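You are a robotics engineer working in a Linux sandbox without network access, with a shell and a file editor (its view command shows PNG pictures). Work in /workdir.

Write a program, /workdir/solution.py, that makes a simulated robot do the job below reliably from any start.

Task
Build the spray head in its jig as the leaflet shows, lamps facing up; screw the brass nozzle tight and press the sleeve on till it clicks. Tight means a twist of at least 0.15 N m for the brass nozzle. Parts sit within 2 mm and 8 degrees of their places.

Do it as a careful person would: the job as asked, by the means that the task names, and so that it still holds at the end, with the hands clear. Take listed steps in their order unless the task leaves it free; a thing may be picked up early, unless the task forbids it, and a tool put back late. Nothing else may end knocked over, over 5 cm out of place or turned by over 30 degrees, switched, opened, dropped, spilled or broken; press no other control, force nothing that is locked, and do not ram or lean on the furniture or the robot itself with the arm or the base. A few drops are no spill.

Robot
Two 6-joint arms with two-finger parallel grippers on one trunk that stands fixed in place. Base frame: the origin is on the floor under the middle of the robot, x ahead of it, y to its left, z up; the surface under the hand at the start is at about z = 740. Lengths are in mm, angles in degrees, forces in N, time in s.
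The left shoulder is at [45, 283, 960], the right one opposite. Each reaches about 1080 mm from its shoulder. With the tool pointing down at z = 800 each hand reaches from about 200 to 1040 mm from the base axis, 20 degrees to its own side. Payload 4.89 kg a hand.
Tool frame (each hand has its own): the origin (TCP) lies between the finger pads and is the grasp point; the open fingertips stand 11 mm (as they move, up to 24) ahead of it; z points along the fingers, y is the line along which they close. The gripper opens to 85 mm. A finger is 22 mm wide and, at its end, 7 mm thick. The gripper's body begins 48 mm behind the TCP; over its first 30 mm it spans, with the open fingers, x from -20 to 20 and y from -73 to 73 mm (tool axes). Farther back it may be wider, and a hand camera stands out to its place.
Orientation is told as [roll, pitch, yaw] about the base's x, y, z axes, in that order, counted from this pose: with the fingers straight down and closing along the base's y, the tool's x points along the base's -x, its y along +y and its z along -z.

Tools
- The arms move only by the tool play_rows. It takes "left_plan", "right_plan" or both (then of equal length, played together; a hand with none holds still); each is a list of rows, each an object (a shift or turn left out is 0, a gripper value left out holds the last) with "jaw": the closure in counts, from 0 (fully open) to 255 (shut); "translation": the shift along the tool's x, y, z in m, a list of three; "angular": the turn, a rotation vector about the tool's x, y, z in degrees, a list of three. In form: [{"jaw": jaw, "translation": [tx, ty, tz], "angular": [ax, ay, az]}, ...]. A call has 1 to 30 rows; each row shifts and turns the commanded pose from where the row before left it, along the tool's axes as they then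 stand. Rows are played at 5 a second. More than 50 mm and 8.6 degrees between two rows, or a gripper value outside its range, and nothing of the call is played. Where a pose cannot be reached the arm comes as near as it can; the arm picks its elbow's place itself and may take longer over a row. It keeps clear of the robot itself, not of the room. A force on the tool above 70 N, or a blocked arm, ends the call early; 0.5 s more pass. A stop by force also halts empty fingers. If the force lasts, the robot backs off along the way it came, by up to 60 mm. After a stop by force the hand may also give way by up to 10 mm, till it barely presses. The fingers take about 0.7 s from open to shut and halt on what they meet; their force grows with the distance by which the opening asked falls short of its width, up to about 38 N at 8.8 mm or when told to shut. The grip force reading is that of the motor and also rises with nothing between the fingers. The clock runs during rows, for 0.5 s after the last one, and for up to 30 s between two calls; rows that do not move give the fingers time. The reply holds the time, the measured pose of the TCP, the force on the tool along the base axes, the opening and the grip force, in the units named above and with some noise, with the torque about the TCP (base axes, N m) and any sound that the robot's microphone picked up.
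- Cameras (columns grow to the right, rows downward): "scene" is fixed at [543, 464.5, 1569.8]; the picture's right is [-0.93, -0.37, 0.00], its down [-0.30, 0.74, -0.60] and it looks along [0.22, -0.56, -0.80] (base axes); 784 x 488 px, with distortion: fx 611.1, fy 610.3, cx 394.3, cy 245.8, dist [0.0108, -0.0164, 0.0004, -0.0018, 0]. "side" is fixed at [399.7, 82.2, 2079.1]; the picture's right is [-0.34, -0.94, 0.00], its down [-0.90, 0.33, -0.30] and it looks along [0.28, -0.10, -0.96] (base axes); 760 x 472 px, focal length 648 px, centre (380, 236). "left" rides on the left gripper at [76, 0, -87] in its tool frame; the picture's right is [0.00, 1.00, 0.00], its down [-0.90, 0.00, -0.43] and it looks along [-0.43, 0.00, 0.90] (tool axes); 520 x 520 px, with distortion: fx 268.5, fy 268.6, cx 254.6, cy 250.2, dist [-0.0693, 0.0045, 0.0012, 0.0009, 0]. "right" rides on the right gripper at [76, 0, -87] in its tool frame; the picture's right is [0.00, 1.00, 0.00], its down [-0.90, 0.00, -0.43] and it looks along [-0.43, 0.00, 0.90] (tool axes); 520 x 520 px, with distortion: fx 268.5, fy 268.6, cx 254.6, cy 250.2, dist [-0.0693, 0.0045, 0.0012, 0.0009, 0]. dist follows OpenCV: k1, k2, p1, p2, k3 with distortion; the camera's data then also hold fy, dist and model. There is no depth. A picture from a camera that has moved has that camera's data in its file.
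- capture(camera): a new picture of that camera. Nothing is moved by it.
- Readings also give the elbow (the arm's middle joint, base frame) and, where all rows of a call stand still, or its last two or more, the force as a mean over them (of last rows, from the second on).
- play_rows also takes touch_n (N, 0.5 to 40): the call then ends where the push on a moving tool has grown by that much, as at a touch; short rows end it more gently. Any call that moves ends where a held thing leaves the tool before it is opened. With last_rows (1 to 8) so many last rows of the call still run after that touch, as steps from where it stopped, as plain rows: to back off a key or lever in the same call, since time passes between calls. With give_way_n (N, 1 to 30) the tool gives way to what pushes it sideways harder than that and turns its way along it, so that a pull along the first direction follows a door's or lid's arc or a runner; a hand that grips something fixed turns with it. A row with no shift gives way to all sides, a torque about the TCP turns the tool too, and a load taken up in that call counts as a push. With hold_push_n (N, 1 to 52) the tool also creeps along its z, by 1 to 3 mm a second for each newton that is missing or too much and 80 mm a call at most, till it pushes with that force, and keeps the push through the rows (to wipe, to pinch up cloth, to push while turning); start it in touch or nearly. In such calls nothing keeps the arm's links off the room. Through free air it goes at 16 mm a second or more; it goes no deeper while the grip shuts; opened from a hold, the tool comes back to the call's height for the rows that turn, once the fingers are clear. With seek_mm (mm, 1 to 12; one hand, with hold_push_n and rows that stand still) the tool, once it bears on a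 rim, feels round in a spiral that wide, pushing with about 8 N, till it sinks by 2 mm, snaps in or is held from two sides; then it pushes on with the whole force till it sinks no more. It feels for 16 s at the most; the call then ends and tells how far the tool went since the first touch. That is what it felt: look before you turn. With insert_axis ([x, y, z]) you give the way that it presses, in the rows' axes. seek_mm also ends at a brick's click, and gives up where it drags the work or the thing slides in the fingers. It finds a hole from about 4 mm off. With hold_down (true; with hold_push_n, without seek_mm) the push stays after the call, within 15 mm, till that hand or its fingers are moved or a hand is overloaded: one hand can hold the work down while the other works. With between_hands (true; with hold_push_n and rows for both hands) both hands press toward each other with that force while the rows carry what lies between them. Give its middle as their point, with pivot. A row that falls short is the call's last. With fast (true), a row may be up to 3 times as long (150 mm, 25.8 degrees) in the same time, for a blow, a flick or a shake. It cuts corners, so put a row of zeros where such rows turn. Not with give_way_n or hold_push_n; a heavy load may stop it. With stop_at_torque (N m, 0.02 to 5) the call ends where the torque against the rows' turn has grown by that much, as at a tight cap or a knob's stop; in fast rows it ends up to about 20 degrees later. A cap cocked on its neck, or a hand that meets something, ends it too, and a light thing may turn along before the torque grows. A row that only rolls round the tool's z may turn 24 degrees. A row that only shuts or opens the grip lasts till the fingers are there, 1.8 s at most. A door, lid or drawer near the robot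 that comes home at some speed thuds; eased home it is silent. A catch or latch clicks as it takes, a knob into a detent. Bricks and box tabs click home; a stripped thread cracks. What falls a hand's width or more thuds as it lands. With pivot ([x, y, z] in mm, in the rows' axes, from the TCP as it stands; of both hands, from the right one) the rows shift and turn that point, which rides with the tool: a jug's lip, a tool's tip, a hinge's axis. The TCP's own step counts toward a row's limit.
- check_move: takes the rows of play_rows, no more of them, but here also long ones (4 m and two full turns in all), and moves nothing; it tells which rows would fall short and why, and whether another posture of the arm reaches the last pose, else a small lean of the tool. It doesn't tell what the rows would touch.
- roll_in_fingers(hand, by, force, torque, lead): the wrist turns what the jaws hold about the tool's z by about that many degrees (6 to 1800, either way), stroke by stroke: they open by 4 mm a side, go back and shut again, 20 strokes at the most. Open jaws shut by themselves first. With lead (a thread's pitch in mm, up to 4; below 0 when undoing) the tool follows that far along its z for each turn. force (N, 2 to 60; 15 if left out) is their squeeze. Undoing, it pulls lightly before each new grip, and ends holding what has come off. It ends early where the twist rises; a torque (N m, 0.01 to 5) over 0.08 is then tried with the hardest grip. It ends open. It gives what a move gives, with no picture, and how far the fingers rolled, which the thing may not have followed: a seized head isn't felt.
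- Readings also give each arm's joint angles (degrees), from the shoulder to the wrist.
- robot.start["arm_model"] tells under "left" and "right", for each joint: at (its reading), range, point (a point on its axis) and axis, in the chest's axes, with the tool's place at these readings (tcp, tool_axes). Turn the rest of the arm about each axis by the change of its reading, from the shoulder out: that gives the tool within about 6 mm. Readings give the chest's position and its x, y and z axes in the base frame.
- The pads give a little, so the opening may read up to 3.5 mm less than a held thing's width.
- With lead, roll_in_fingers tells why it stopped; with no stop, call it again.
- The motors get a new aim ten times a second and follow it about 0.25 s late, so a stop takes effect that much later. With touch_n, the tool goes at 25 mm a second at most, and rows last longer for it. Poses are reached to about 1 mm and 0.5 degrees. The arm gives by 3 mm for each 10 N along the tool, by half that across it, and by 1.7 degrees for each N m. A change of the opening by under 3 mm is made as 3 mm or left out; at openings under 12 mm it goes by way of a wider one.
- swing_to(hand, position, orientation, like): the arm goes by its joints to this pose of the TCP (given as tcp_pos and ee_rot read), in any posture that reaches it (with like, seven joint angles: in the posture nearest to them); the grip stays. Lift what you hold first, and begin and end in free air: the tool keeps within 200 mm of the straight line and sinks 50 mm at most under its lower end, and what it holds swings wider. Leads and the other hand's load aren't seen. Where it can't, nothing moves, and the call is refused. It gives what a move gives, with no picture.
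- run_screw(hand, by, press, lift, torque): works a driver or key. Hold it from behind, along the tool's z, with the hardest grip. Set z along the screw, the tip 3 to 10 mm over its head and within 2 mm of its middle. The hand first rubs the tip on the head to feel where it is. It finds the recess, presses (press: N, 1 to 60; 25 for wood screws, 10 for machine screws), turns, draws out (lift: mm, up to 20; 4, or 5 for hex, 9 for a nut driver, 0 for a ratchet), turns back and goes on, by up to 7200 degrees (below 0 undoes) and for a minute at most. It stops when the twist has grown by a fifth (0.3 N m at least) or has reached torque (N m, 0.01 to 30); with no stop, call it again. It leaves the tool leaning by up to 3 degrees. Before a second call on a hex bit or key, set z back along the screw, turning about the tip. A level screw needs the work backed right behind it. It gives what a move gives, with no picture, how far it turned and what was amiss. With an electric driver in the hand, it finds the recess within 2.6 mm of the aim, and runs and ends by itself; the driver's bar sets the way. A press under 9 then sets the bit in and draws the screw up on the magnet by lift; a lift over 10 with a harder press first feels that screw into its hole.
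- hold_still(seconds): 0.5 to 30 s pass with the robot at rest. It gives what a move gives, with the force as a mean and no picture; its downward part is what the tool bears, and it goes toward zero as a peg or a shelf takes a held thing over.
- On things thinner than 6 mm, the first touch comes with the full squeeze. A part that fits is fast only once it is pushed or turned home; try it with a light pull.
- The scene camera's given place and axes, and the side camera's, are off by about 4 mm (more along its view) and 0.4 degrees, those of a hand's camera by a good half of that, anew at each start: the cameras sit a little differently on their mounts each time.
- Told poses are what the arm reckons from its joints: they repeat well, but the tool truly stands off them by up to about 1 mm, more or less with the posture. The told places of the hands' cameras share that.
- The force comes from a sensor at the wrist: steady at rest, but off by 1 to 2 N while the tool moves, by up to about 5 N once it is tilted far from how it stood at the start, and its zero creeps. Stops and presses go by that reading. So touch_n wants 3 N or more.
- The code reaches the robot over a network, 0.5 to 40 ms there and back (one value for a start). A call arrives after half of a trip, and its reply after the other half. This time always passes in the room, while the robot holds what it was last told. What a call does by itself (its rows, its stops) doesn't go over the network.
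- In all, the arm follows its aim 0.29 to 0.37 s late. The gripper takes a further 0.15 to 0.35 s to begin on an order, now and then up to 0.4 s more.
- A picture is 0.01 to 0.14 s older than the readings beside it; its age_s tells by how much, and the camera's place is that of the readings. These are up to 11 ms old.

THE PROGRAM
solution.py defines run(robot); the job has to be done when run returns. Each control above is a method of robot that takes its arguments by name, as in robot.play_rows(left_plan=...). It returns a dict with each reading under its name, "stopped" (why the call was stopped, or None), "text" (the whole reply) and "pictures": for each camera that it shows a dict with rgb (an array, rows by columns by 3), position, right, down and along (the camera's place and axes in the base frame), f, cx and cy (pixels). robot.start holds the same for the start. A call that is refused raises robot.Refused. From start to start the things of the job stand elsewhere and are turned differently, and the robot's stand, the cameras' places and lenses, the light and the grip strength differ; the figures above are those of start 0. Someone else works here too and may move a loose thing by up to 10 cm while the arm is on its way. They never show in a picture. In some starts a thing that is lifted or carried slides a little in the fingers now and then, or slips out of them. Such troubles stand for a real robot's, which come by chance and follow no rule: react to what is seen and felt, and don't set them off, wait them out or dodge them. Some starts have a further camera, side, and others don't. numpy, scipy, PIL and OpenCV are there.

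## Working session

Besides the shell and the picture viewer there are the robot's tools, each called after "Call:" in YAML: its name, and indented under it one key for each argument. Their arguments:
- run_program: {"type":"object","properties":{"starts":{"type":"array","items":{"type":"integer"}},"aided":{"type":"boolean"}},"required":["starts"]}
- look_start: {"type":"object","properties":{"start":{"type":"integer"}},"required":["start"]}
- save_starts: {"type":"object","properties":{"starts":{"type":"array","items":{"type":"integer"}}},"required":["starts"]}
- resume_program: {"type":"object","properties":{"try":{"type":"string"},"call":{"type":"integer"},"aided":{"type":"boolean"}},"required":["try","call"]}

Start 0 reads:
t: 0.0
left_tcp_pos: [508.2, 235.2, 1040.4]
left_ee_rot: [-0.1, 0.0, -0.2]
left_contact_force: [0.0, 0.0, 0.0]
left_wrist_torque: [0.0, 0.0, 0.0]
left_opening: 85.3
left_grip_force: 0.0
left_joint angles: [6.3, -1.7, 0.0, 106.9, 105.2, 90.0, 6.2]
left_elbow: [46.9, 413.8, 1385.0]
right_tcp_pos: [606.5, -232.9, 1038.0]
right_ee_rot: [0.0, 0.0, 0.0]
right_contact_force: [0.0, 0.0, 0.0]
right_wrist_torque: [0.0, 0.0, 0.0]
right_opening: 85.3
right_grip_force: 0.1
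right_joint angles: [5.5, 11.1, 0.0, 93.2, 104.3, 90.0, 5.5]
right_elbow: [141.1, -405.2, 1377.0]
chest position: [0.2, -0.0, 959.9]
chest axes: [[1.0, -0.0002, 0.0], [0.0002, 1.0, 0.0], [0.0, 0.0, 1.0]]
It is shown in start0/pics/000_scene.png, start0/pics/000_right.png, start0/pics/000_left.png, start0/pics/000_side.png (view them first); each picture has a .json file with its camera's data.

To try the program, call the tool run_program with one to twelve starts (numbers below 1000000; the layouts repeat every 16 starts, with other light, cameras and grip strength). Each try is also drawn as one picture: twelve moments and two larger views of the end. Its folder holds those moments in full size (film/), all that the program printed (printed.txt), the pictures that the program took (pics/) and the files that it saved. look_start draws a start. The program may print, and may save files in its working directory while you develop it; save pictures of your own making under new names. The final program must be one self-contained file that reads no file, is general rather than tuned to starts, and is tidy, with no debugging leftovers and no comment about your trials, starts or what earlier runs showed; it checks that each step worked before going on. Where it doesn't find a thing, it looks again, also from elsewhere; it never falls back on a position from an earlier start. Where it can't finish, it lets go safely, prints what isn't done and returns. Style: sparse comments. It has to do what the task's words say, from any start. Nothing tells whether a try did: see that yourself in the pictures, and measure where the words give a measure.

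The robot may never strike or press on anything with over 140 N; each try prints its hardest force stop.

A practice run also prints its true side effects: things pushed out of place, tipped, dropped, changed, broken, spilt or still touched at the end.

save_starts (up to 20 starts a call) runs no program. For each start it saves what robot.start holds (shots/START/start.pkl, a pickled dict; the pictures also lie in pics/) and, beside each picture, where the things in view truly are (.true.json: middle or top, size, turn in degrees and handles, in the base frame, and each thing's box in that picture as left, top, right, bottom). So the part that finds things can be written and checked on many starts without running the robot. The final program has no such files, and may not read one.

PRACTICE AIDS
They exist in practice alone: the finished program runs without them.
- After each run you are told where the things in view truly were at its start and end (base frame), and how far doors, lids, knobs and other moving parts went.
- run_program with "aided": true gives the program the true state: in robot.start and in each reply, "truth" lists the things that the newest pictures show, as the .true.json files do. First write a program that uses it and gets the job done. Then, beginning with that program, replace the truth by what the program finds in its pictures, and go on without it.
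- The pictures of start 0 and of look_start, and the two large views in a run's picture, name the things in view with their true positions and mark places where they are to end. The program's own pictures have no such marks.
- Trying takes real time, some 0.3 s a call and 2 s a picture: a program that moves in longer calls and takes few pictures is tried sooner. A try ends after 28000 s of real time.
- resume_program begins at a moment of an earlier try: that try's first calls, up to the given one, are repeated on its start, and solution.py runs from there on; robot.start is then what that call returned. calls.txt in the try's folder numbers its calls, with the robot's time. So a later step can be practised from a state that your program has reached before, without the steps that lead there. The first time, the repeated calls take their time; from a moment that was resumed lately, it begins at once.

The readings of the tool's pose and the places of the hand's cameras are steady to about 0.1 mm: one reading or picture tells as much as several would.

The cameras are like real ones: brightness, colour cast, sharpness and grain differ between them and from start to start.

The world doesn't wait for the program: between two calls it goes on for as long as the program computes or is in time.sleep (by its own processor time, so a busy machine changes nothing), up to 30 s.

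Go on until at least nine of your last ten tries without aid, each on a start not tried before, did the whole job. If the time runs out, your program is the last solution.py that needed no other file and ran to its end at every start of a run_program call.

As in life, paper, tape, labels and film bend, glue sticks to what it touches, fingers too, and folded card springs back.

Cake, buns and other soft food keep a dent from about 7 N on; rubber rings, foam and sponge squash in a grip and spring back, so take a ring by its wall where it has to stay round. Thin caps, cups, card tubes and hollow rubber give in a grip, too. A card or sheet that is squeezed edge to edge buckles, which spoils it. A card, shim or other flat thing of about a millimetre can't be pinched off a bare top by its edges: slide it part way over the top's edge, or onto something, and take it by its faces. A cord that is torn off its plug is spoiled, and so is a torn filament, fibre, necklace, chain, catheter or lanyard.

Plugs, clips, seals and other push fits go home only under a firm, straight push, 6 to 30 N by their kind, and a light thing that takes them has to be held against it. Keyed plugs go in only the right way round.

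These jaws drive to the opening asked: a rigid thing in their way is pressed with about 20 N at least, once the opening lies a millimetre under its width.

```bash
cd /workdir; ls -laR . | head -50; for f in start0/pics/*.json; do echo $f; cat $f; echo; done; nproc; free -g; python3 -c "import cv2, scipy, numpy; print(cv2.__version__, scipy.__version__, numpy.__version__)"
```

```text
.:
total 16
drwxr-xr-x  4 agent agent 4096 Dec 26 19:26 .
drwxr-xr-x 22 root  root  4096 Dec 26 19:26 ..
drwxr-xr-x  2 agent agent 4096 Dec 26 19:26 pics
drwxr-xr-x  3 agent agent 4096 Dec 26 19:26 start0

./pics:
total 8
drwxr-xr-x 2 agent agent 4096 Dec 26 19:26 .
drwxr-xr-x 4 agent agent 4096 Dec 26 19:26 ..

./start0:
total 12
drwxr-xr-x 3 agent agent 4096 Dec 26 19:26 .
drwxr-xr-x 4 agent agent 4096 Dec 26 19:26 ..
drwxr-xr-x 2 agent agent 4096 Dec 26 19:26 pics

./start0/pics:
total 1608
drwxr-xr-x 2 agent agent   4096 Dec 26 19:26 .
drwxr-xr-x 3 agent agent   4096 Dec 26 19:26 ..
-rw-r--r-- 1 agent agent    270 Jan  1  1970 000_left.json
-rw-r--r-- 1 agent agent 290984 Jan  1  1970 000_left.png
-rw-r--r-- 1 agent agent    271 Jan  1  1970 000_right.json
-rw-r--r-- 1 agent agent 402962 Jan  1  1970 000_right.png
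-rw-r--r-- 1 agent agent    275 Jan  1  1970 000_scene.json
-rw-r--r-- 1 agent agent 496236 Jan  1  1970 000_scene.png
-rw-r--r-- 1 agent agent    196 Jan  1  1970 000_side.json
-rw-r--r-- 1 agent agent 421221 Jan  1  1970 000_side.png
start0/pics/000_left.json
{"position": [432.8, 236.9, 1127.7], "right": [0.0033, 1.0, -0.0036], "down": [0.903, -0.0015, 0.4297], "along": [0.4297, -0.0046, -0.903], "f": 268.5, "cx": 254.6, "cy": 250.2, "fy": 268.6, "dist": [-0.0693, 0.0045, 0.0012, 0.0009, 0], "model": "radial", "age_s": 0.04}
start0/pics/000_right.json
{"position": [530.0, -233.4, 1125.5], "right": [0.0006, 1.0, -0.0025], "down": [0.903, 0.0006, 0.4297], "along": [0.4297, -0.0025, -0.903], "f": 268.5, "cx": 254.6, "cy": 250.2, "fy": 268.6, "dist": [-0.0693, 0.0045, 0.0012, 0.0009, 0], "model": "radial", "age_s": 0.022}
start0/pics/000_scene.json
{"position": [543.0, 464.5, 1569.8], "right": [-0.9285, -0.3713, 0.0], "down": [-0.2964, 0.741, -0.6025], "along": [0.2237, -0.5594, -0.7981], "f": 611.1, "cx": 394.3, "cy": 245.8, "fy": 610.3, "dist": [0.0108, -0.0164, 0.0004, -0.0018, 0], "model": "radial", "age_s": 0.029}
start0/pics/000_side.json
{"position": [399.7, 82.2, 2079.1], "right": [-0.3434, -0.9392, 0.0], "down": [-0.8974, 0.3281, -0.2951], "along": [0.2772, -0.1013, -0.9555], "f": 648.4, "cx": 380.0, "cy": 236.0, "age_s": 0.018}
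2
               total        used        free      shared  buff/cache   available
Mem:               3           0           3           0           0           3
Swap:              0           0           0
4.12.0 1.16.1 2.3.5
```

View /workdir/start0/pics/000_scene.png

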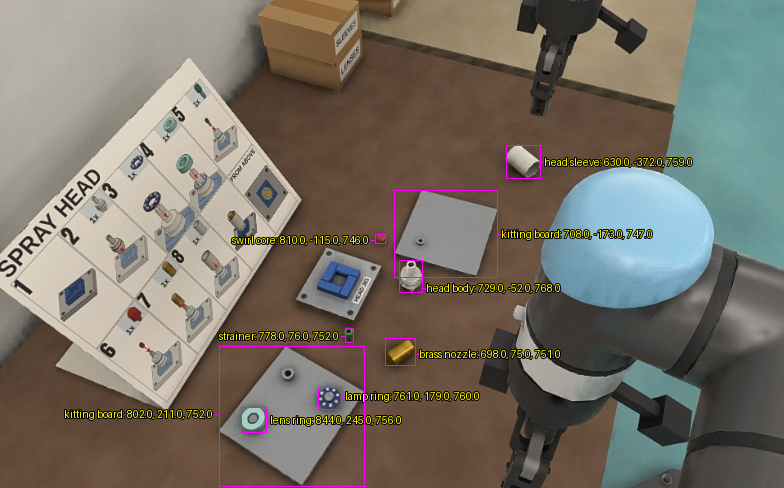

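View /workdir/start0/pics/000_right.png

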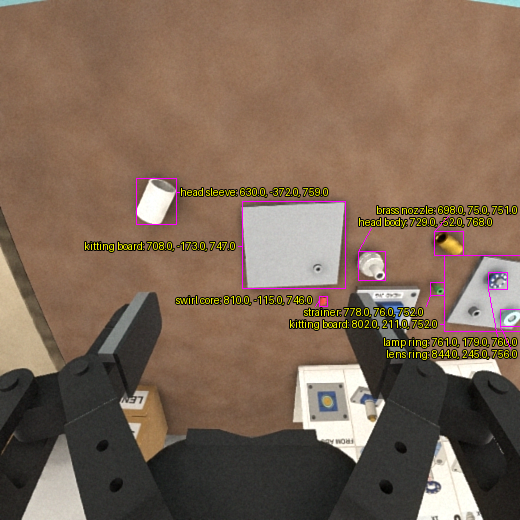

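View /workdir/start0/pics/000_left.png

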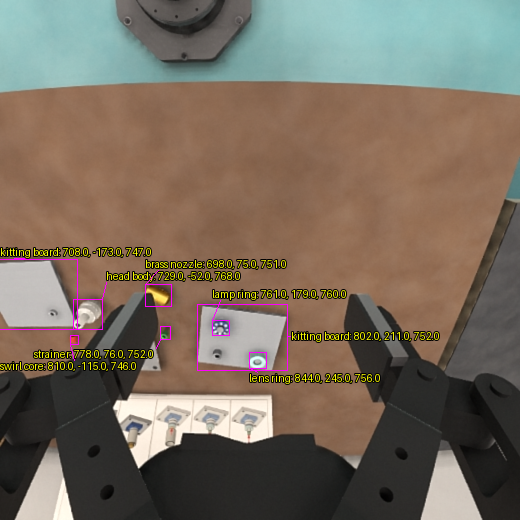

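View /workdir/start0/pics/000_side.png

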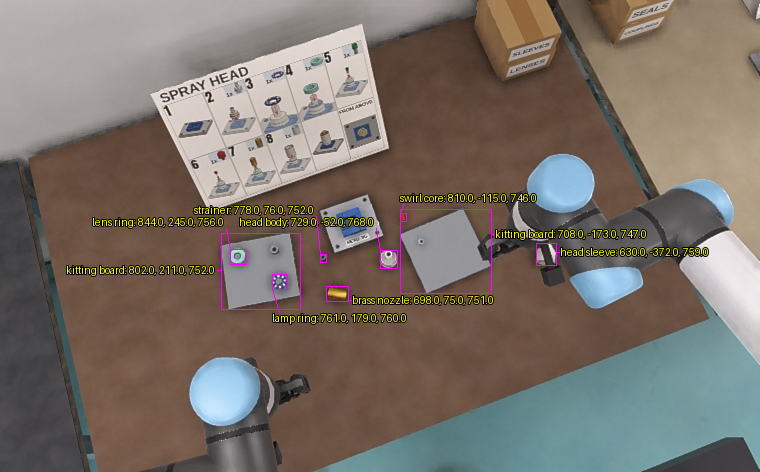

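Call:
save_starts:
  starts: [0,1,2,3,4,5,6,7,8,9,10,11,12,13,14,15]

```text
shots/0: start.pkl, pics/000_scene.true.json, pics/000_right.true.json, pics/000_left.true.json, pics/000_side.true.json
shots/1: start.pkl, pics/000_scene.true.json, pics/000_right.true.json, pics/000_left.true.json, pics/000_side.true.json
shots/2: start.pkl, pics/000_scene.true.json, pics/000_right.true.json, pics/000_left.true.json, pics/000_side.true.json
shots/3: start.pkl, pics/000_scene.true.json, pics/000_right.true.json, pics/000_left.true.json, pics/000_side.true.json
shots/4: start.pkl, pics/000_scene.true.json, pics/000_right.true.json, pics/000_left.true.json, pics/000_side.true.json
shots/5: start.pkl, pics/000_scene.true.json, pics/000_right.true.json, pics/000_left.true.json, pics/000_side.true.json
shots/6: start.pkl, pics/000_scene.true.json, pics/000_right.true.json, pics/000_left.true.json, pics/000_side.true.json
shots/7: start.pkl, pics/000_scene.true.json, pics/000_right.true.json, pics/000_left.true.json, pics/000_side.true.json
shots/8: start.pkl, pics/000_scene.true.json, pics/000_right.true.json, pics/000_left.true.json, pics/000_side.true.json
shots/9: start.pkl, pics/000_scene.true.json, pics/000_right.true.json, pics/000_left.true.json, pics/000_side.true.json
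shots/10: start.pkl, pics/000_scene.true.json, pics/000_right.true.json, pics/000_left.true.json, pics/000_side.true.json
shots/11: start.pkl, pics/000_scene.true.json, pics/000_right.true.json, pics/000_left.true.json, pics/000_side.true.json
shots/12: start.pkl, pics/000_scene.true.json, pics/000_right.true.json, pics/000_left.true.json, pics/000_side.true.json
shots/13: start.pkl, pics/000_scene.true.json, pics/000_right.true.json, pics/000_left.true.json, pics/000_side.true.json
shots/14: start.pkl, pics/000_scene.true.json, pics/000_right.true.json, pics/000_left.true.json, pics/000_side.true.json
shots/15: start.pkl, pics/000_scene.true.json, pics/000_right.true.json, pics/000_left.true.json, pics/000_side.true.json
```

```bash
cd /workdir; ls shots/0 shots/0/pics; cat shots/0/pics/000_scene.true.json; echo; python3 -c "
import pickle
s=pickle.load(open('shots/0/start.pkl','rb'))
for k,v in s.items():
    if k=='pictures':
        for c,p in v.items(): print(c,{a:(b if a!='rgb' else b.shape) for a,b in p.items()})
    else: print(k,':',v)
"
```

```text
shots/0:
pics
start.pkl

shots/0/pics:
000_left.json
000_left.png
000_left.true.json
000_right.json
000_right.png
000_right.true.json
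000_scene.json
000_scene.png
000_scene.true.json
000_side.json
000_side.png
000_side.true.json
{"time_s": 0.0, "things": [{"name": "head body", "centre": [729.0, -52.0, 768.0], "size": [36.0, 36.0, 56.0], "yaw": 79.0, "tilt": 0, "foot_top_z": [740.0, 796.0], "box": [399, 260, 422, 292]}, {"name": "lamp ring", "centre": [761.0, 179.0, 760.0], "size": [32.0, 32.0, 4.0], "yaw": -99.0, "tilt": 0, "foot_top_z": [758.0, 762.0], "box": [318, 387, 341, 409]}, {"name": "lens ring", "centre": [844.0, 245.0, 756.0], "size": [32.0, 32.0, 9.0], "yaw": -99.0, "tilt": 0, "foot_top_z": [752.0, 761.0], "box": [241, 407, 266, 432]}, {"name": "strainer", "centre": [778.0, 76.0, 752.0], "size": [12.0, 12.0, 25.0], "yaw": 70.0, "tilt": 0, "foot_top_z": [740.0, 765.0], "box": [345, 328, 353, 342]}, {"name": "swirl core", "centre": [810.0, -115.0, 746.0], "size": [12.0, 12.0, 18.0], "yaw": 82.0, "tilt": 90, "foot_top_z": [738.0, 754.0], "box": [375, 234, 385, 243]}, {"name": "brass nozzle", "centre": [698.0, 75.0, 751.0], "size": [23.0, 23.0, 42.0], "yaw": 128.0, "tilt": 90, "foot_top_z": [740.0, 763.0], "box": [385, 338, 415, 365]}, {"name": "head sleeve", "centre": [630.0, -372.0, 759.0], "size": [38.0, 38.0, 52.0], "yaw": -121.0, "tilt": 90, "foot_top_z": [733.0, 785.0], "box": [506, 145, 540, 178]}, {"name": "kitting board", "centre": [708.0, -173.0, 747.0], "size": [150.0, 140.0, 14.0], "yaw": -87.0, "tilt": 0, "foot_top_z": [740.0, 753.0], "box": [394, 190, 497, 277]}, {"name": "kitting board", "centre": [802.0, 211.0, 752.0], "size": [150.0, 140.0, 25.0], "yaw": -99.0, "tilt": 0, "foot_top_z": [740.0, 765.0], "box": [219, 346, 364, 486]}]}
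stopped : None
text : t: 0.0
left_tcp_pos: [508.2, 235.2, 1040.4]
left_ee_rot: [-0.1, 0.0, -0.2]
left_contact_force: [0.0, 0.0, 0.0]
left_wrist_torque: [0.0, 0.0, 0.0]
left_opening: 85.3
left_grip_force: 0.0
left_joint angles: [6.3, -1.7, 0.0, 106.9, 105.2, 90.0, 6.2]
left_elbow: [46.9, 413.8, 1385.0]
right_tcp_pos: [606.5, -232.9, 1038.0]
right_ee_rot: [0.0, 0.0, 0.0]
right_contact_force: [0.0, 0.0, 0.0]
right_wrist_torque: [0.0, 0.0, 0.0]
right_opening: 85.3
right_grip_force: 0.1
right_joint angles: [5.5, 11.1, 0.0, 93.2, 104.3, 90.0, 5.5]
right_elbow: [141.1, -405.2, 1377.0]
chest position: [0.2, -0.0, 959.9]
chest axes: [[1.0, -0.0002, 0.0], [0.0002, 1.0, 0.0], [0.0, 0.0, 1.0]]
t : 0.0
left_tcp_pos : [508.2, 235.2, 1040.4]
left_ee_rot : [-0.1, 0.0, -0.2]
left_contact_force : [0.0, 0.0, 0.0]
left_wrist_torque : [0.0, 0.0, 0.0]
left_opening : 85.3
left_grip_force : 0.0
left_joint angles : [6.3, -1.7, 0.0, 106.9, 105.2, 90.0, 6.2]
left_elbow : [46.9, 413.8, 1385.0]
right_tcp_pos : [606.5, -232.9, 1038.0]
right_ee_rot : [0.0, 0.0, 0.0]
right_contact_force : [0.0, 0.0, 0.0]
right_wrist_torque : [0.0, 0.0, 0.0]
right_opening : 85.3
right_grip_force : 0.1
right_joint angles : [5.5, 11.1, 0.0, 93.2, 104.3, 90.0, 5.5]
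right_elbow : [141.1, -405.2, 1377.0]
chest position : [0.2, -0.0, 959.9]
chest axes : [[1.0, -0.0002, 0.0], [0.0002, 1.0, 0.0], [0.0, 0.0, 1.0]]
scene {'position': array([ 543. ,  464.5, 1569.8]), 'right': array([-0.9285, -0.3713,  0.    ]), 'down': array([-0.2964,  0.741 , -0.6025]), 'along': array([ 0.2237, -0.5594, -0.7981]), 'f': 611.1, 'cx': 394.3, 'cy': 245.8, 'fy': 610.3, 'dist': array([ 0.0108, -0.0164,  0.0004, -0.0018,  0.    ]), 'model': 'radial', 'age_s': 0.029, 'rgb': (488, 784, 3)}
right {'position': array([ 530. , -233.4, 1125.5]), 'right': array([ 6.0e-04,  1.0e+00, -2.5e-03]), 'down': array([9.030e-01, 6.000e-04, 4.297e-01]), 'along': array([ 0.4297, -0.0025, -0.903 ]), 'f': 268.5, 'cx': 254.6, 'cy': 250.2, 'fy': 268.6, 'dist': array([-0.0693,  0.0045,  0.0012,  0.0009,  0.    ]), 'model': 'radial', 'age_s': 0.022, 'rgb': (520, 520, 3)}
left {'position': array([ 432.8,  236.9, 1127.7]), 'right': array([ 0.0033,  1.    , -0.0036]), 'down': array([ 0.903 , -0.0015,  0.4297]), 'along': array([ 0.4297, -0.0046, -0.903 ]), 'f': 268.5, 'cx': 254.6, 'cy': 250.2, 'fy': 268.6, 'dist': array([-0.0693,  0.0045,  0.0012,  0.0009,  0.    ]), 'model': 'radial', 'age_s': 0.04, 'rgb': (520, 520, 3)}
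side {'position': array([ 399.7,   82.2, 2079.1]), 'right': array([-0.3434, -0.9392,  0.    ]), 'down': array([-0.8974,  0.3281, -0.2951]), 'along': array([ 0.2772, -0.1013, -0.9555]), 'f': 648.4, 'cx': 380.0, 'cy': 236.0, 'age_s': 0.018, 'rgb': (472, 760, 3)}
arm_model : {'left': {'at': [6.32, -1.7, 0.0, 106.85, 105.17, 89.95, 6.15], 'range': [[-170.0, 170.0], [-95.0, 112.0], [0.0, 0.0], [2.0, 164.0], [-66.0, 273.0], [-170.0, 170.0], [-175.0, 175.0]], 'point': [[60.0, 420.0, 0.0], [44.8, 282.8, 0.0], [44.8, 282.8, 0.0], [46.7, 414.4, 424.8], [422.8, 372.8, 322.4], [408.8, 246.6, 322.4], [508.2, 235.5, 222.4]], 'axis': [[0.0, 0.0, -1.0], [0.11, 0.9939, 0.0], [0.0, 0.0, 0.0], [0.11, 0.9939, 0.0], [-0.11, -0.9939, 0.0], [0.9939, -0.11, 0.0004], [-0.0003, 0.0009, 1.0]], 'slides': [False, False, False, False, False, False, False], 'tcp': [508.3, 235.4, 80.3], 'tool_axes': [[-1.0, 0.0029, -0.0003], [0.0029, 1.0, -0.0009], [0.0003, -0.0009, -1.0]]}, 'right': {'at': [5.49, 11.13, 0.0, 93.17, 104.32, 90.0, 5.49], 'range': [[-170.0, 170.0], [-95.0, 112.0], [0.0, 0.0], [2.0, 164.0], [-66.0, 273.0], [-170.0, 170.0], [-175.0, 175.0]], 'point': [[60.0, -420.0, 0.0], [46.8, -282.6, 0.0], [46.8, -282.6, 0.0], [141.0, -405.2, 417.0], [519.1, -368.8, 320.2], [506.9, -242.4, 320.2], [606.5, -232.8, 220.2]], 'axis': [[0.0, 0.0, 1.0], [-0.0957, 0.9954, 0.0], [0.0, 0.0, 0.0], [-0.0957, 0.9954, 0.0], [0.0957, -0.9954, 0.0], [-0.9954, -0.0957, -0.0003], [0.0003, 0.0001, -1.0]], 'slides': [False, False, False, False, False, False, False], 'tcp': [606.5, -232.8, 78.2], 'tool_axes': [[-1.0, 0.0, -0.0003], [0.0, 1.0, 0.0001], [0.0003, 0.0001, -1.0]]}}
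```

```bash
cd /workdir; python3 -c "
import json,pickle,glob
for i in range(16):
    s=pickle.load(open(f'shots/{i}/start.pkl','rb'))
    print('=== ',i,list(s['pictures']),s['left_tcp_pos'],s['right_tcp_pos'],s['chest position'],s['chest axes'][0], s['pictures']['scene']['position'], s['pictures']['scene']['rgb'].shape, s['pictures']['left']['rgb'].shape,s['pictures']['left']['f'])
    seen={}
    for f in sorted(glob.glob(f'shots/{i}/pics/*.true.json')):
        for t in json.load(open(f))['things']:
            seen.setdefault((t['name'],tuple(t['centre'])),[t,[]])[1].append(f.split('_')[-1][:2])
    for k in sorted(seen):
        t,c=seen[k]
        print('  ',t['name'],t['centre'],t['size'],t['yaw'],t['tilt'],t['foot_top_z'],c,{a:b for a,b in t.items() if a not in('name','centre','size','yaw','tilt','foot_top_z','box')})
"
python3 -c "
from PIL import Image
for k in range(4):
    W=Image.new('RGB',(1600,1000))
    for j in range(4):
        im=Image.open(f'/workdir/shots/{4*k+j}/pics/000_scene.png'); W.paste(im,((j%2)*800,(j//2)*500))
    W.save(f'/tmp/m{k}.png')
"
```

```text
===  0 ['scene', 'right', 'left', 'side'] [508.2, 235.2, 1040.4] [606.5, -232.9, 1038.0] [0.2, -0.0, 959.9] [1.0, -0.0002, 0.0] [ 543.   464.5 1569.8] (488, 784, 3) (520, 520, 3) 268.5
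   brass nozzle [698.0, 75.0, 751.0] [23.0, 23.0, 42.0] 128.0 90 [740.0, 763.0] ['le', 'ri', 'sc', 'si'] {}
   head body [729.0, -52.0, 768.0] [36.0, 36.0, 56.0] 79.0 0 [740.0, 796.0] ['le', 'ri', 'sc', 'si'] {}
   head sleeve [630.0, -372.0, 759.0] [38.0, 38.0, 52.0] -121.0 90 [733.0, 785.0] ['le', 'ri', 'sc', 'si'] {}
   kitting board [708.0, -173.0, 747.0] [150.0, 140.0, 14.0] -87.0 0 [740.0, 753.0] ['le', 'ri', 'sc', 'si'] {}
   kitting board [802.0, 211.0, 752.0] [150.0, 140.0, 25.0] -99.0 0 [740.0, 765.0] ['le', 'ri', 'sc', 'si'] {}
   lamp ring [761.0, 179.0, 760.0] [32.0, 32.0, 4.0] -99.0 0 [758.0, 762.0] ['le', 'ri', 'sc', 'si'] {}
   lens ring [844.0, 245.0, 756.0] [32.0, 32.0, 9.0] -99.0 0 [752.0, 761.0] ['le', 'ri', 'sc', 'si'] {}
   strainer [778.0, 76.0, 752.0] [12.0, 12.0, 25.0] 70.0 0 [740.0, 765.0] ['le', 'ri', 'sc', 'si'] {}
   swirl core [810.0, -115.0, 746.0] [12.0, 12.0, 18.0] 82.0 90 [738.0, 754.0] ['le', 'ri', 'sc', 'si'] {}
===  1 ['scene', 'right', 'left', 'side'] [587.3, 449.9, 985.7] [544.3, -132.9, 1087.2] [0.1, 0.1, 960.0] [1.0, -0.0002, 0.0] [ 619.4 -453.9 1512.6] (488, 784, 3) (520, 520, 3) 268.5
   brass nozzle [853.0, -160.0, 759.0] [23.0, 23.0, 42.0] -82.0 90 [748.0, 771.0] ['le', 'ri', 'sc', 'si'] {}
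   head body [719.0, 101.0, 768.0] [36.0, 36.0, 56.0] -167.0 0 [740.0, 796.0] ['le', 'ri', 'sc', 'si'] {}
   head sleeve [682.0, 9.0, 759.0] [38.0, 38.0, 52.0] 14.0 90 [740.0, 778.0] ['le', 'ri', 'sc', 'si'] {}
   kitting board [832.0, 294.0, 752.0] [150.0, 140.0, 25.0] -115.0 0 [740.0, 765.0] ['le', 'ri', 'sc', 'si'] {}
   lamp ring [783.0, 275.0, 760.0] [32.0, 32.0, 4.0] -115.0 0 [758.0, 762.0] ['le', 'ri', 'sc', 'si'] {}
   lens ring [881.0, 315.0, 756.0] [32.0, 32.0, 9.0] -115.0 0 [752.0, 761.0] ['le', 'ri', 'sc', 'si'] {}
   strainer [710.0, 289.0, 752.0] [12.0, 12.0, 25.0] -88.0 0 [740.0, 765.0] ['le', 'ri', 'sc', 'si'] {}
   swirl core [914.0, 127.0, 749.0] [12.0, 12.0, 18.0] 108.0 0 [740.0, 758.0] ['le', 'ri', 'sc', 'si'] {}
===  2 ['scene', 'right', 'left', 'side'] [640.5, 392.4, 1076.4] [541.1, -148.2, 998.6] [0.1, 0.1, 959.9] [1.0, -0.0002, 0.0] [ 288.2 -188.8 1576. ] (488, 784, 3) (520, 520, 3) 268.5
   brass nozzle [679.0, 6.0, 755.0] [23.0, 23.0, 42.0] 137.0 106 [738.0, 772.0] ['le', 'ri', 'sc', 'si'] {}
   head body [798.0, 128.0, 768.0] [36.0, 36.0, 56.0] 174.0 0 [740.0, 796.0] ['le', 'ri', 'sc', 'si'] {}
   head sleeve [585.0, 76.0, 759.0] [38.0, 38.0, 52.0] 150.0 90 [740.0, 778.0] ['le', 'ri', 'sc', 'si'] {}
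   kitting board [637.0, 290.0, 752.0] [150.0, 140.0, 25.0] -67.0 0 [740.0, 765.0] ['le', 'ri', 'sc', 'si'] {}
   kitting board [680.0, -83.0, 747.0] [150.0, 140.0, 14.0] -82.0 0 [740.0, 753.0] ['le', 'ri', 'sc', 'si'] {}
   lamp ring [618.0, 241.0, 760.0] [32.0, 32.0, 4.0] -67.0 0 [758.0, 762.0] ['le', 'ri', 'sc', 'si'] {}
   lens ring [654.0, 341.0, 756.0] [32.0, 32.0, 9.0] -67.0 0 [752.0, 761.0] ['le', 'ri', 'sc', 'si'] {}
   strainer [620.0, 379.0, 746.0] [12.0, 12.0, 25.0] -149.0 82 [735.0, 756.0] ['le', 'ri', 'sc', 'si'] {}
   swirl core [852.0, -61.0, 749.0] [12.0, 12.0, 18.0] -27.0 0 [740.0, 758.0] ['le', 'ri', 'sc', 'si'] {}
===  3 ['scene', 'right', 'left', 'side'] [584.3, 256.8, 1022.4] [590.2, -185.3, 1019.1] [0.0, 0.1, 960.0] [1.0, -0.0002, 0.0] [1050.6  334.2 1551.3] (488, 784, 3) (520, 520, 3) 268.5
   brass nozzle [797.0, -304.0, 751.0] [23.0, 23.0, 42.0] -53.0 90 [740.0, 763.0] ['le', 'ri', 'sc', 'si'] {}
   head body [839.0, 128.0, 768.0] [36.0, 36.0, 56.0] 63.0 0 [740.0, 796.0] ['le', 'ri', 'sc', 'si'] {}
   head sleeve [626.0, -86.0, 763.0] [38.0, 38.0, 52.0] 132.0 100 [740.0, 786.0] ['le', 'ri', 'sc', 'si'] {}
   kitting board [702.0, -149.0, 747.0] [150.0, 140.0, 14.0] -103.0 0 [740.0, 753.0] ['le', 'ri', 'sc', 'si'] {}
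   kitting board [714.0, 199.0, 752.0] [150.0, 140.0, 25.0] -85.0 0 [740.0, 765.0] ['le', 'ri', 'sc', 'si'] {}
   lamp ring [681.0, 158.0, 760.0] [32.0, 32.0, 4.0] -85.0 0 [758.0, 762.0] ['le', 'ri', 'sc', 'si'] {}
   lens ring [747.0, 242.0, 756.0] [32.0, 32.0, 9.0] -85.0 0 [752.0, 761.0] ['le', 'ri', 'sc', 'si'] {}
   strainer [676.0, 42.0, 752.0] [12.0, 12.0, 25.0] 111.0 0 [740.0, 765.0] ['le', 'ri', 'sc', 'si'] {}
   swirl core [870.0, 6.0, 749.0] [12.0, 12.0, 18.0] -90.0 0 [740.0, 758.0] ['le', 'ri', 'sc', 'si'] {}
===  4 ['scene', 'right', 'left', 'side'] [640.5, 329.2, 1062.3] [617.6, -151.1, 1084.5] [0.1, -0.2, 959.9] [1.0, -0.0002, 0.0] [ 925.2 -533.5 1421.9] (488, 784, 3) (520, 520, 3) 268.5
   brass nozzle [883.0, -162.0, 759.0] [23.0, 23.0, 42.0] 125.0 90 [748.0, 771.0] ['le', 'ri', 'sc', 'si'] {}
   head body [933.0, 100.0, 768.0] [36.0, 36.0, 56.0] -85.0 0 [740.0, 796.0] ['le', 'ri', 'sc', 'si'] {}
   head sleeve [711.0, 8.0, 759.0] [38.0, 38.0, 52.0] -157.0 90 [740.0, 778.0] ['le', 'ri', 'sc', 'si'] {}
   kitting board [779.0, 259.0, 752.0] [150.0, 140.0, 25.0] -70.0 0 [740.0, 765.0] ['le', 'ri', 'sc', 'si'] {}
   kitting board [816.0, -151.0, 747.0] [150.0, 140.0, 14.0] -75.0 0 [740.0, 753.0] ['le', 'ri', 'sc', 'si'] {}
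   lamp ring [758.0, 211.0, 760.0] [32.0, 32.0, 4.0] -70.0 0 [758.0, 762.0] ['le', 'ri', 'sc', 'si'] {}
   lens ring [798.0, 309.0, 756.0] [32.0, 32.0, 9.0] -70.0 0 [752.0, 761.0] ['le', 'ri', 'sc', 'si'] {}
   strainer [934.0, 149.0, 752.0] [12.0, 12.0, 25.0] 97.0 0 [740.0, 765.0] ['le', 'ri', 'sc', 'si'] {}
   swirl core [756.0, -130.0, 757.0] [12.0, 12.0, 18.0] 105.0 0 [748.0, 766.0] ['le', 'ri', 'sc', 'si'] {}
===  5 ['scene', 'right', 'left', 'side'] [625.2, 348.1, 1087.2] [537.8, -156.1, 999.2] [0.0, -0.1, 960.1] [1.0, -0.0002, 0.0] [1000.5 -358.  1550. ] (488, 784, 3) (520, 520, 3) 268.5
   brass nozzle [608.0, -112.0, 751.0] [23.0, 23.0, 42.0] 0.0 90 [740.0, 763.0] ['le', 'ri', 'sc', 'si'] {}
   head body [827.0, 38.0, 768.0] [36.0, 36.0, 56.0] 98.0 0 [740.0, 796.0] ['le', 'ri', 'sc', 'si'] {}
   head sleeve [774.0, -216.0, 767.0] [38.0, 38.0, 52.0] -96.0 90 [748.0, 786.0] ['le', 'ri', 'sc', 'si'] {}
   kitting board [747.0, 241.0, 752.0] [150.0, 140.0, 25.0] -95.0 0 [740.0, 765.0] ['le', 'ri', 'sc', 'si'] {}
   kitting board [761.0, -143.0, 747.0] [150.0, 140.0, 14.0] -106.0 0 [740.0, 753.0] ['le', 'ri', 'sc', 'si'] {}
   lamp ring [708.0, 206.0, 760.0] [32.0, 32.0, 4.0] -95.0 0 [758.0, 762.0] ['le', 'ri', 'sc', 'si'] {}
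   lens ring [786.0, 278.0, 756.0] [32.0, 32.0, 9.0] -95.0 0 [752.0, 761.0] ['le', 'ri', 'sc', 'si'] {}
   strainer [847.0, 324.0, 752.0] [12.0, 12.0, 25.0] 122.0 0 [740.0, 765.0] ['le', 'ri', 'sc', 'si'] {}
   swirl core [580.0, 84.0, 749.0] [12.0, 12.0, 18.0] -12.0 0 [740.0, 758.0] ['le', 'ri', 'sc', 'si'] {}
===  6 ['scene', 'right', 'left', 'side'] [584.4, 152.1, 1044.6] [532.5, -292.9, 1026.6] [-0.0, -0.1, 959.9] [1.0, 0.0, 0.0] [ 424.8 -790.2 1383.4] (488, 784, 3) (520, 520, 3) 268.5
   brass nozzle [669.0, -129.0, 751.0] [23.0, 23.0, 42.0] -137.0 90 [740.0, 763.0] ['le', 'ri', 'sc', 'si'] {}
   head body [829.0, -26.0, 768.0] [36.0, 36.0, 56.0] 25.0 0 [740.0, 796.0] ['le', 'ri', 'sc', 'si'] {}
   head sleeve [810.0, -421.0, 759.0] [38.0, 38.0, 52.0] -111.0 90 [740.0, 778.0] ['le', 'ri', 'sc', 'si'] {}
   kitting board [748.0, 96.0, 752.0] [150.0, 140.0, 25.0] -90.0 0 [740.0, 765.0] ['le', 'ri', 'sc', 'si'] {}
   kitting board [783.0, -280.0, 747.0] [150.0, 140.0, 14.0] -90.0 0 [740.0, 753.0] ['le', 'ri', 'sc', 'si'] {}
   lamp ring [711.0, 58.0, 760.0] [32.0, 32.0, 4.0] -90.0 0 [758.0, 762.0] ['le', 'ri', 'sc', 'si'] {}
   lens ring [784.0, 136.0, 756.0] [32.0, 32.0, 9.0] -90.0 0 [752.0, 761.0] ['le', 'ri', 'sc', 'si'] {}
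   strainer [677.0, -49.0, 752.0] [12.0, 12.0, 25.0] 77.0 0 [740.0, 765.0] ['le', 'ri', 'sc', 'si'] {}
   swirl core [676.0, -227.0, 749.0] [12.0, 12.0, 18.0] 10.0 0 [740.0, 758.0] ['le', 'ri', 'sc', 'si'] {}
===  7 ['scene', 'right', 'left', 'side'] [498.8, 341.0, 1083.2] [559.9, -27.4, 996.9] [0.0, -0.1, 959.8] [1.0, 0.0, 0.0] [ 479.3 -614.2 1362.1] (488, 784, 3) (520, 520, 3) 268.5
   brass nozzle [627.0, 96.0, 751.0] [23.0, 23.0, 42.0] 86.0 90 [740.0, 763.0] ['le', 'ri', 'sc', 'si'] {}
   head body [698.0, 435.0, 768.0] [36.0, 36.0, 56.0] -137.0 0 [740.0, 796.0] ['le', 'ri', 'sc', 'si'] {}
   head sleeve [611.0, -180.0, 759.0] [38.0, 38.0, 52.0] 50.0 90 [740.0, 778.0] ['le', 'ri', 'sc', 'si'] {}
   kitting board [638.0, 240.0, 752.0] [150.0, 140.0, 25.0] -77.0 0 [740.0, 765.0] ['le', 'ri', 'sc', 'si'] {}
   kitting board [733.0, -80.0, 747.0] [150.0, 140.0, 14.0] -90.0 0 [740.0, 753.0] ['le', 'ri', 'sc', 'si'] {}
   lamp ring [611.0, 195.0, 760.0] [32.0, 32.0, 4.0] -77.0 0 [758.0, 762.0] ['le', 'ri', 'sc', 'si'] {}
   leaflet [961.0, 9.0, 873.0] [420.0, 193.0, 265.0] -85.0 0 [740.0, 1005.0] ['le', 'ri', 'sc', 'si'] {}
   lens ring [664.0, 287.0, 756.0] [32.0, 32.0, 9.0] -77.0 0 [752.0, 761.0] ['le', 'ri', 'sc', 'si'] {}
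   strainer [601.0, -43.0, 752.0] [12.0, 12.0, 25.0] -26.0 0 [740.0, 765.0] ['le', 'ri', 'sc', 'si'] {}
   swirl core [823.0, 293.0, 749.0] [12.0, 12.0, 18.0] 133.0 0 [740.0, 758.0] ['le', 'ri', 'sc', 'si'] {}
===  8 ['scene', 'right', 'left', 'side'] [711.1, 383.9, 989.6] [580.9, -168.0, 1022.4] [-0.1, 0.0, 960.1] [1.0, -0.0002, 0.0] [ 454.4 -566.1 1353.8] (488, 784, 3) (520, 520, 3) 268.5
   brass nozzle [705.0, -86.0, 751.0] [23.0, 23.0, 42.0] -119.0 90 [740.0, 763.0] ['le', 'ri', 'sc', 'si'] {}
   head body [733.0, 82.0, 768.0] [36.0, 36.0, 56.0] 179.0 0 [740.0, 796.0] ['le', 'ri', 'sc', 'si'] {}
   head sleeve [944.0, 44.0, 759.0] [38.0, 38.0, 52.0] 13.0 90 [740.0, 778.0] ['le', 'ri', 'sc', 'si'] {}
   kitting board [771.0, 261.0, 752.0] [150.0, 140.0, 25.0] -106.0 0 [740.0, 765.0] ['le', 'ri', 'sc', 'si'] {}
   kitting board [824.0, -149.0, 747.0] [150.0, 140.0, 14.0] -95.0 0 [740.0, 753.0] ['le', 'ri', 'sc', 'si'] {}
   lamp ring [726.0, 235.0, 760.0] [32.0, 32.0, 4.0] -106.0 0 [758.0, 762.0] ['le', 'ri', 'sc', 'si'] {}
   lens ring [817.0, 289.0, 756.0] [32.0, 32.0, 9.0] -106.0 0 [752.0, 761.0] ['le', 'ri', 'sc', 'si'] {}
   strainer [963.0, -172.0, 752.0] [12.0, 12.0, 25.0] -74.0 0 [740.0, 765.0] ['le', 'ri', 'sc', 'si'] {}
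   swirl core [775.0, -165.0, 757.0] [12.0, 12.0, 18.0] -44.0 0 [748.0, 766.0] ['le', 'ri', 'sc', 'si'] {}
===  9 ['scene', 'right', 'left', 'side'] [690.5, 353.8, 1036.0] [539.1, -264.1, 1023.7] [-0.0, 0.1, 960.1] [1.0, -0.0002, 0.0] [ 547.4 -509.7 1550.9] (488, 784, 3) (520, 520, 3) 268.5
   brass nozzle [893.0, -115.0, 751.0] [23.0, 23.0, 42.0] 12.0 90 [740.0, 763.0] ['le', 'ri', 'sc', 'si'] {}
   head body [650.0, 67.0, 768.0] [36.0, 36.0, 56.0] -20.0 0 [740.0, 796.0] ['le', 'ri', 'sc', 'si'] {}
   head sleeve [879.0, -22.0, 759.0] [38.0, 38.0, 52.0] -44.0 90 [740.0, 778.0] ['le', 'ri', 'sc', 'si'] {}
   kitting board [783.0, -180.0, 747.0] [150.0, 140.0, 14.0] -90.0 0 [740.0, 753.0] ['le', 'ri', 'sc', 'si'] {}
   kitting board [840.0, 162.0, 752.0] [150.0, 140.0, 25.0] -76.0 0 [740.0, 765.0] ['le', 'ri', 'sc', 'si'] {}
   lamp ring [815.0, 116.0, 760.0] [32.0, 32.0, 4.0] -76.0 0 [758.0, 762.0] ['le', 'ri', 'sc', 'si'] {}
   lens ring [866.0, 209.0, 756.0] [32.0, 32.0, 9.0] -76.0 0 [752.0, 761.0] ['le', 'ri', 'sc', 'si'] {}
   strainer [711.0, 144.0, 752.0] [12.0, 12.0, 25.0] 111.0 0 [740.0, 765.0] ['le', 'ri', 'sc', 'si'] {}
   swirl core [581.0, -133.0, 749.0] [12.0, 12.0, 18.0] -88.0 0 [740.0, 758.0] ['le', 'ri', 'sc', 'si'] {}
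===  10 ['scene', 'right', 'left', 'side'] [523.0, 202.8, 1015.9] [667.0, -382.9, 1063.2] [-0.1, -0.0, 960.1] [1.0, -0.0002, 0.0] [ 428.2 -787.  1321.2] (488, 784, 3) (520, 520, 3) 268.5
   brass nozzle [796.0, -298.0, 759.0] [23.0, 23.0, 42.0] -58.0 90 [748.0, 771.0] ['le', 'ri', 'sc', 'si'] {}
   head body [965.0, 156.0, 768.0] [36.0, 36.0, 56.0] 137.0 0 [740.0, 796.0] ['le', 'ri', 'sc', 'si'] {}
   head sleeve [637.0, -75.0, 759.0] [38.0, 38.0, 52.0] 144.0 90 [740.0, 778.0] ['le', 'ri', 'sc', 'si'] {}
   kitting board [729.0, 91.0, 752.0] [150.0, 140.0, 25.0] -120.0 0 [740.0, 765.0] ['le', 'ri', 'sc', 'si'] {}
   kitting board [782.0, -304.0, 747.0] [150.0, 140.0, 14.0] -105.0 0 [740.0, 753.0] ['le', 'ri', 'sc', 'si'] {}
   lamp ring [679.0, 76.0, 760.0] [32.0, 32.0, 4.0] -120.0 0 [758.0, 762.0] ['le', 'ri', 'sc', 'si'] {}
   lens ring [780.0, 107.0, 756.0] [32.0, 32.0, 9.0] -120.0 0 [752.0, 761.0] ['le', 'ri', 'sc', 'si'] {}
   strainer [647.0, -221.0, 752.0] [12.0, 12.0, 25.0] -143.0 0 [740.0, 765.0] ['le', 'ri', 'sc', 'si'] {}
   swirl core [766.0, -185.0, 749.0] [12.0, 12.0, 18.0] 13.0 0 [740.0, 758.0] ['le', 'ri', 'sc', 'si'] {}
===  11 ['scene', 'right', 'left', 'side'] [629.4, 211.7, 1046.6] [551.0, -232.3, 1080.7] [0.1, -0.2, 959.9] [1.0, -0.0002, 0.0] [ 488.9 -565.5 1566.4] (488, 784, 3) (520, 520, 3) 268.5
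   brass nozzle [914.0, -125.0, 751.0] [23.0, 23.0, 42.0] 67.0 90 [740.0, 763.0] ['le', 'ri', 'sc', 'si'] {}
   head body [969.0, 186.0, 768.0] [36.0, 36.0, 56.0] 115.0 0 [740.0, 796.0] ['le', 'ri', 'sc', 'si'] {}
   head sleeve [675.0, -191.0, 759.0] [38.0, 38.0, 52.0] -62.0 90 [740.0, 778.0] ['le', 'ri', 'sc', 'si'] {}
   kitting board [806.0, 122.0, 752.0] [150.0, 140.0, 25.0] -105.0 0 [740.0, 765.0] ['le', 'ri', 'sc', 'si'] {}
   kitting board [844.0, -254.0, 747.0] [150.0, 140.0, 14.0] -98.0 0 [740.0, 753.0] ['le', 'ri', 'sc', 'si'] {}
   lamp ring [762.0, 95.0, 760.0] [32.0, 32.0, 4.0] -105.0 0 [758.0, 762.0] ['le', 'ri', 'sc', 'si'] {}
   lens ring [851.0, 152.0, 756.0] [32.0, 32.0, 9.0] -105.0 0 [752.0, 761.0] ['le', 'ri', 'sc', 'si'] {}
   strainer [943.0, -82.0, 752.0] [12.0, 12.0, 25.0] 98.0 0 [740.0, 765.0] ['le', 'ri', 'sc', 'si'] {}
   swirl core [785.0, -300.0, 757.0] [12.0, 12.0, 18.0] -64.0 0 [748.0, 766.0] ['le', 'ri', 'sc', 'si'] {}
===  12 ['scene', 'right', 'left', 'side'] [650.2, 219.2, 1081.9] [489.3, -273.9, 1071.9] [0.1, -0.1, 960.1] [1.0, -0.0002, 0.0] [ 441.  -682.  1515.2] (488, 784, 3) (520, 520, 3) 268.5
   brass nozzle [581.0, -123.0, 751.0] [23.0, 23.0, 42.0] -178.0 90 [740.0, 763.0] ['le', 'ri', 'sc', 'si'] {}
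   head body [415.0, 47.0, 768.0] [36.0, 36.0, 56.0] 143.0 0 [740.0, 796.0] ['le', 'ri', 'sc', 'si'] {}
   head sleeve [647.0, -322.0, 759.0] [38.0, 38.0, 52.0] -102.0 90 [740.0, 778.0] ['le', 'ri', 'sc', 'si'] {}
   kitting board [683.0, -180.0, 747.0] [150.0, 140.0, 14.0] -90.0 0 [740.0, 753.0] ['le', 'ri', 'sc', 'si'] {}
   kitting board [690.0, 172.0, 752.0] [150.0, 140.0, 25.0] -89.0 0 [740.0, 765.0] ['le', 'ri', 'sc', 'si'] {}
   lamp ring [655.0, 134.0, 760.0] [32.0, 32.0, 4.0] -89.0 0 [758.0, 762.0] ['le', 'ri', 'sc', 'si'] {}
   lens ring [725.0, 213.0, 756.0] [32.0, 32.0, 9.0] -89.0 0 [752.0, 761.0] ['le', 'ri', 'sc', 'si'] {}
   strainer [542.0, -58.0, 752.0] [12.0, 12.0, 25.0] 159.0 0 [740.0, 765.0] ['le', 'ri', 'sc', 'si'] {}
   swirl core [803.0, 24.0, 749.0] [12.0, 12.0, 18.0] -172.0 0 [740.0, 758.0] ['le', 'ri', 'sc', 'si'] {}
===  13 ['scene', 'right', 'left', 'side'] [579.6, 337.1, 1017.3] [547.7, -123.1, 1029.7] [0.0, 0.2, 960.0] [1.0, -0.0002, 0.0] [ 668.5 -463.5 1483.9] (488, 784, 3) (520, 520, 3) 268.5
   brass nozzle [900.0, 41.0, 751.0] [23.0, 23.0, 42.0] -50.0 90 [740.0, 763.0] ['le', 'ri', 'sc', 'si'] {}
   head body [946.0, 189.0, 768.0] [36.0, 36.0, 56.0] -72.0 0 [740.0, 796.0] ['le', 'ri', 'sc', 'si'] {}
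   head sleeve [683.0, 70.0, 759.0] [38.0, 38.0, 52.0] -74.0 90 [740.0, 778.0] ['le', 'ri', 'sc', 'si'] {}
   kitting board [833.0, -80.0, 747.0] [150.0, 140.0, 14.0] -90.0 0 [740.0, 753.0] ['le', 'ri', 'sc', 'si'] {}
   kitting board [833.0, 270.0, 752.0] [150.0, 140.0, 25.0] -90.0 0 [740.0, 765.0] ['le', 'ri', 'sc', 'si'] {}
   lamp ring [797.0, 232.0, 760.0] [32.0, 32.0, 4.0] -90.0 0 [758.0, 762.0] ['le', 'ri', 'sc', 'si'] {}
   lens ring [869.0, 310.0, 756.0] [32.0, 32.0, 9.0] -90.0 0 [752.0, 761.0] ['le', 'ri', 'sc', 'si'] {}
   strainer [759.0, 79.0, 752.0] [12.0, 12.0, 25.0] 57.0 0 [740.0, 765.0] ['le', 'ri', 'sc', 'si'] {}
   swirl core [722.0, 215.0, 749.0] [12.0, 12.0, 18.0] -102.0 0 [740.0, 758.0] ['le', 'ri', 'sc', 'si'] {}
===  14 ['scene', 'right', 'left', 'side'] [643.0, 147.1, 1054.9] [553.2, -314.8, 986.5] [-0.2, -0.1, 960.0] [1.0, -0.0002, 0.0] [ 568.9 -689.9 1504.9] (488, 784, 3) (520, 520, 3) 268.5
   brass nozzle [887.0, -119.0, 751.0] [23.0, 23.0, 42.0] -98.0 90 [740.0, 763.0] ['le', 'ri', 'sc', 'si'] {}
   head body [811.0, 161.0, 768.0] [36.0, 36.0, 56.0] 21.0 0 [740.0, 796.0] ['le', 'ri', 'sc', 'si'] {}
   head sleeve [597.0, -147.0, 759.0] [38.0, 38.0, 52.0] -161.0 90 [740.0, 778.0] ['le', 'ri', 'sc', 'si'] {}
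   kitting board [684.0, 104.0, 752.0] [150.0, 140.0, 25.0] -89.0 0 [740.0, 765.0] ['le', 'ri', 'sc', 'si'] {}
   kitting board [783.0, -230.0, 747.0] [150.0, 140.0, 14.0] -90.0 0 [740.0, 753.0] ['le', 'ri', 'sc', 'si'] {}
   lamp ring [648.0, 66.0, 760.0] [32.0, 32.0, 4.0] -89.0 0 [758.0, 762.0] ['le', 'ri', 'sc', 'si'] {}
   lens ring [719.0, 145.0, 756.0] [32.0, 32.0, 9.0] -89.0 0 [752.0, 761.0] ['le', 'ri', 'sc', 'si'] {}
   strainer [684.0, 5.0, 752.0] [12.0, 12.0, 25.0] -164.0 0 [740.0, 765.0] ['le', 'ri', 'sc', 'si'] {}
   swirl core [697.0, -379.0, 749.0] [12.0, 12.0, 18.0] 11.0 0 [740.0, 758.0] ['le', 'ri', 'sc', 'si'] {}
===  15 ['scene', 'right', 'left', 'side'] [461.1, 408.4, 1056.2] [559.0, -36.2, 991.0] [0.1, -0.1, 960.0] [1.0, 0.0, 0.0] [ 815.5  733.7 1495.8] (488, 784, 3) (520, 520, 3) 268.5
   brass nozzle [682.0, -25.0, 755.0] [23.0, 23.0, 42.0] 82.0 104 [739.0, 771.0] ['le', 'ri', 'sc', 'si'] {}
   head body [764.0, 417.0, 768.0] [36.0, 36.0, 56.0] 3.0 0 [740.0, 796.0] ['le', 'ri', 'sc', 'si'] {}
   head sleeve [840.0, 29.0, 758.0] [38.0, 38.0, 52.0] -141.0 90 [732.0, 785.0] ['le', 'ri', 'sc', 'si'] {}
   kitting board [726.0, -114.0, 747.0] [150.0, 140.0, 14.0] -82.0 0 [740.0, 753.0] ['le', 'ri', 'sc', 'si'] {}
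   kitting board [745.0, 272.0, 752.0] [150.0, 140.0, 25.0] -91.0 0 [740.0, 765.0] ['le', 'ri', 'sc', 'si'] {}
   lamp ring [709.0, 235.0, 760.0] [32.0, 32.0, 4.0] -91.0 0 [758.0, 762.0] ['le', 'ri', 'sc', 'si'] {}
   lens ring [782.0, 312.0, 756.0] [32.0, 32.0, 9.0] -91.0 0 [752.0, 761.0] ['le', 'ri', 'sc', 'si'] {}
   strainer [635.0, 153.0, 752.0] [12.0, 12.0, 25.0] 92.0 0 [740.0, 765.0] ['le', 'ri', 'sc', 'si'] {}
   swirl core [591.0, 111.0, 749.0] [12.0, 12.0, 18.0] 87.0 0 [740.0, 758.0] ['le', 'ri', 'sc', 'si'] {}
```

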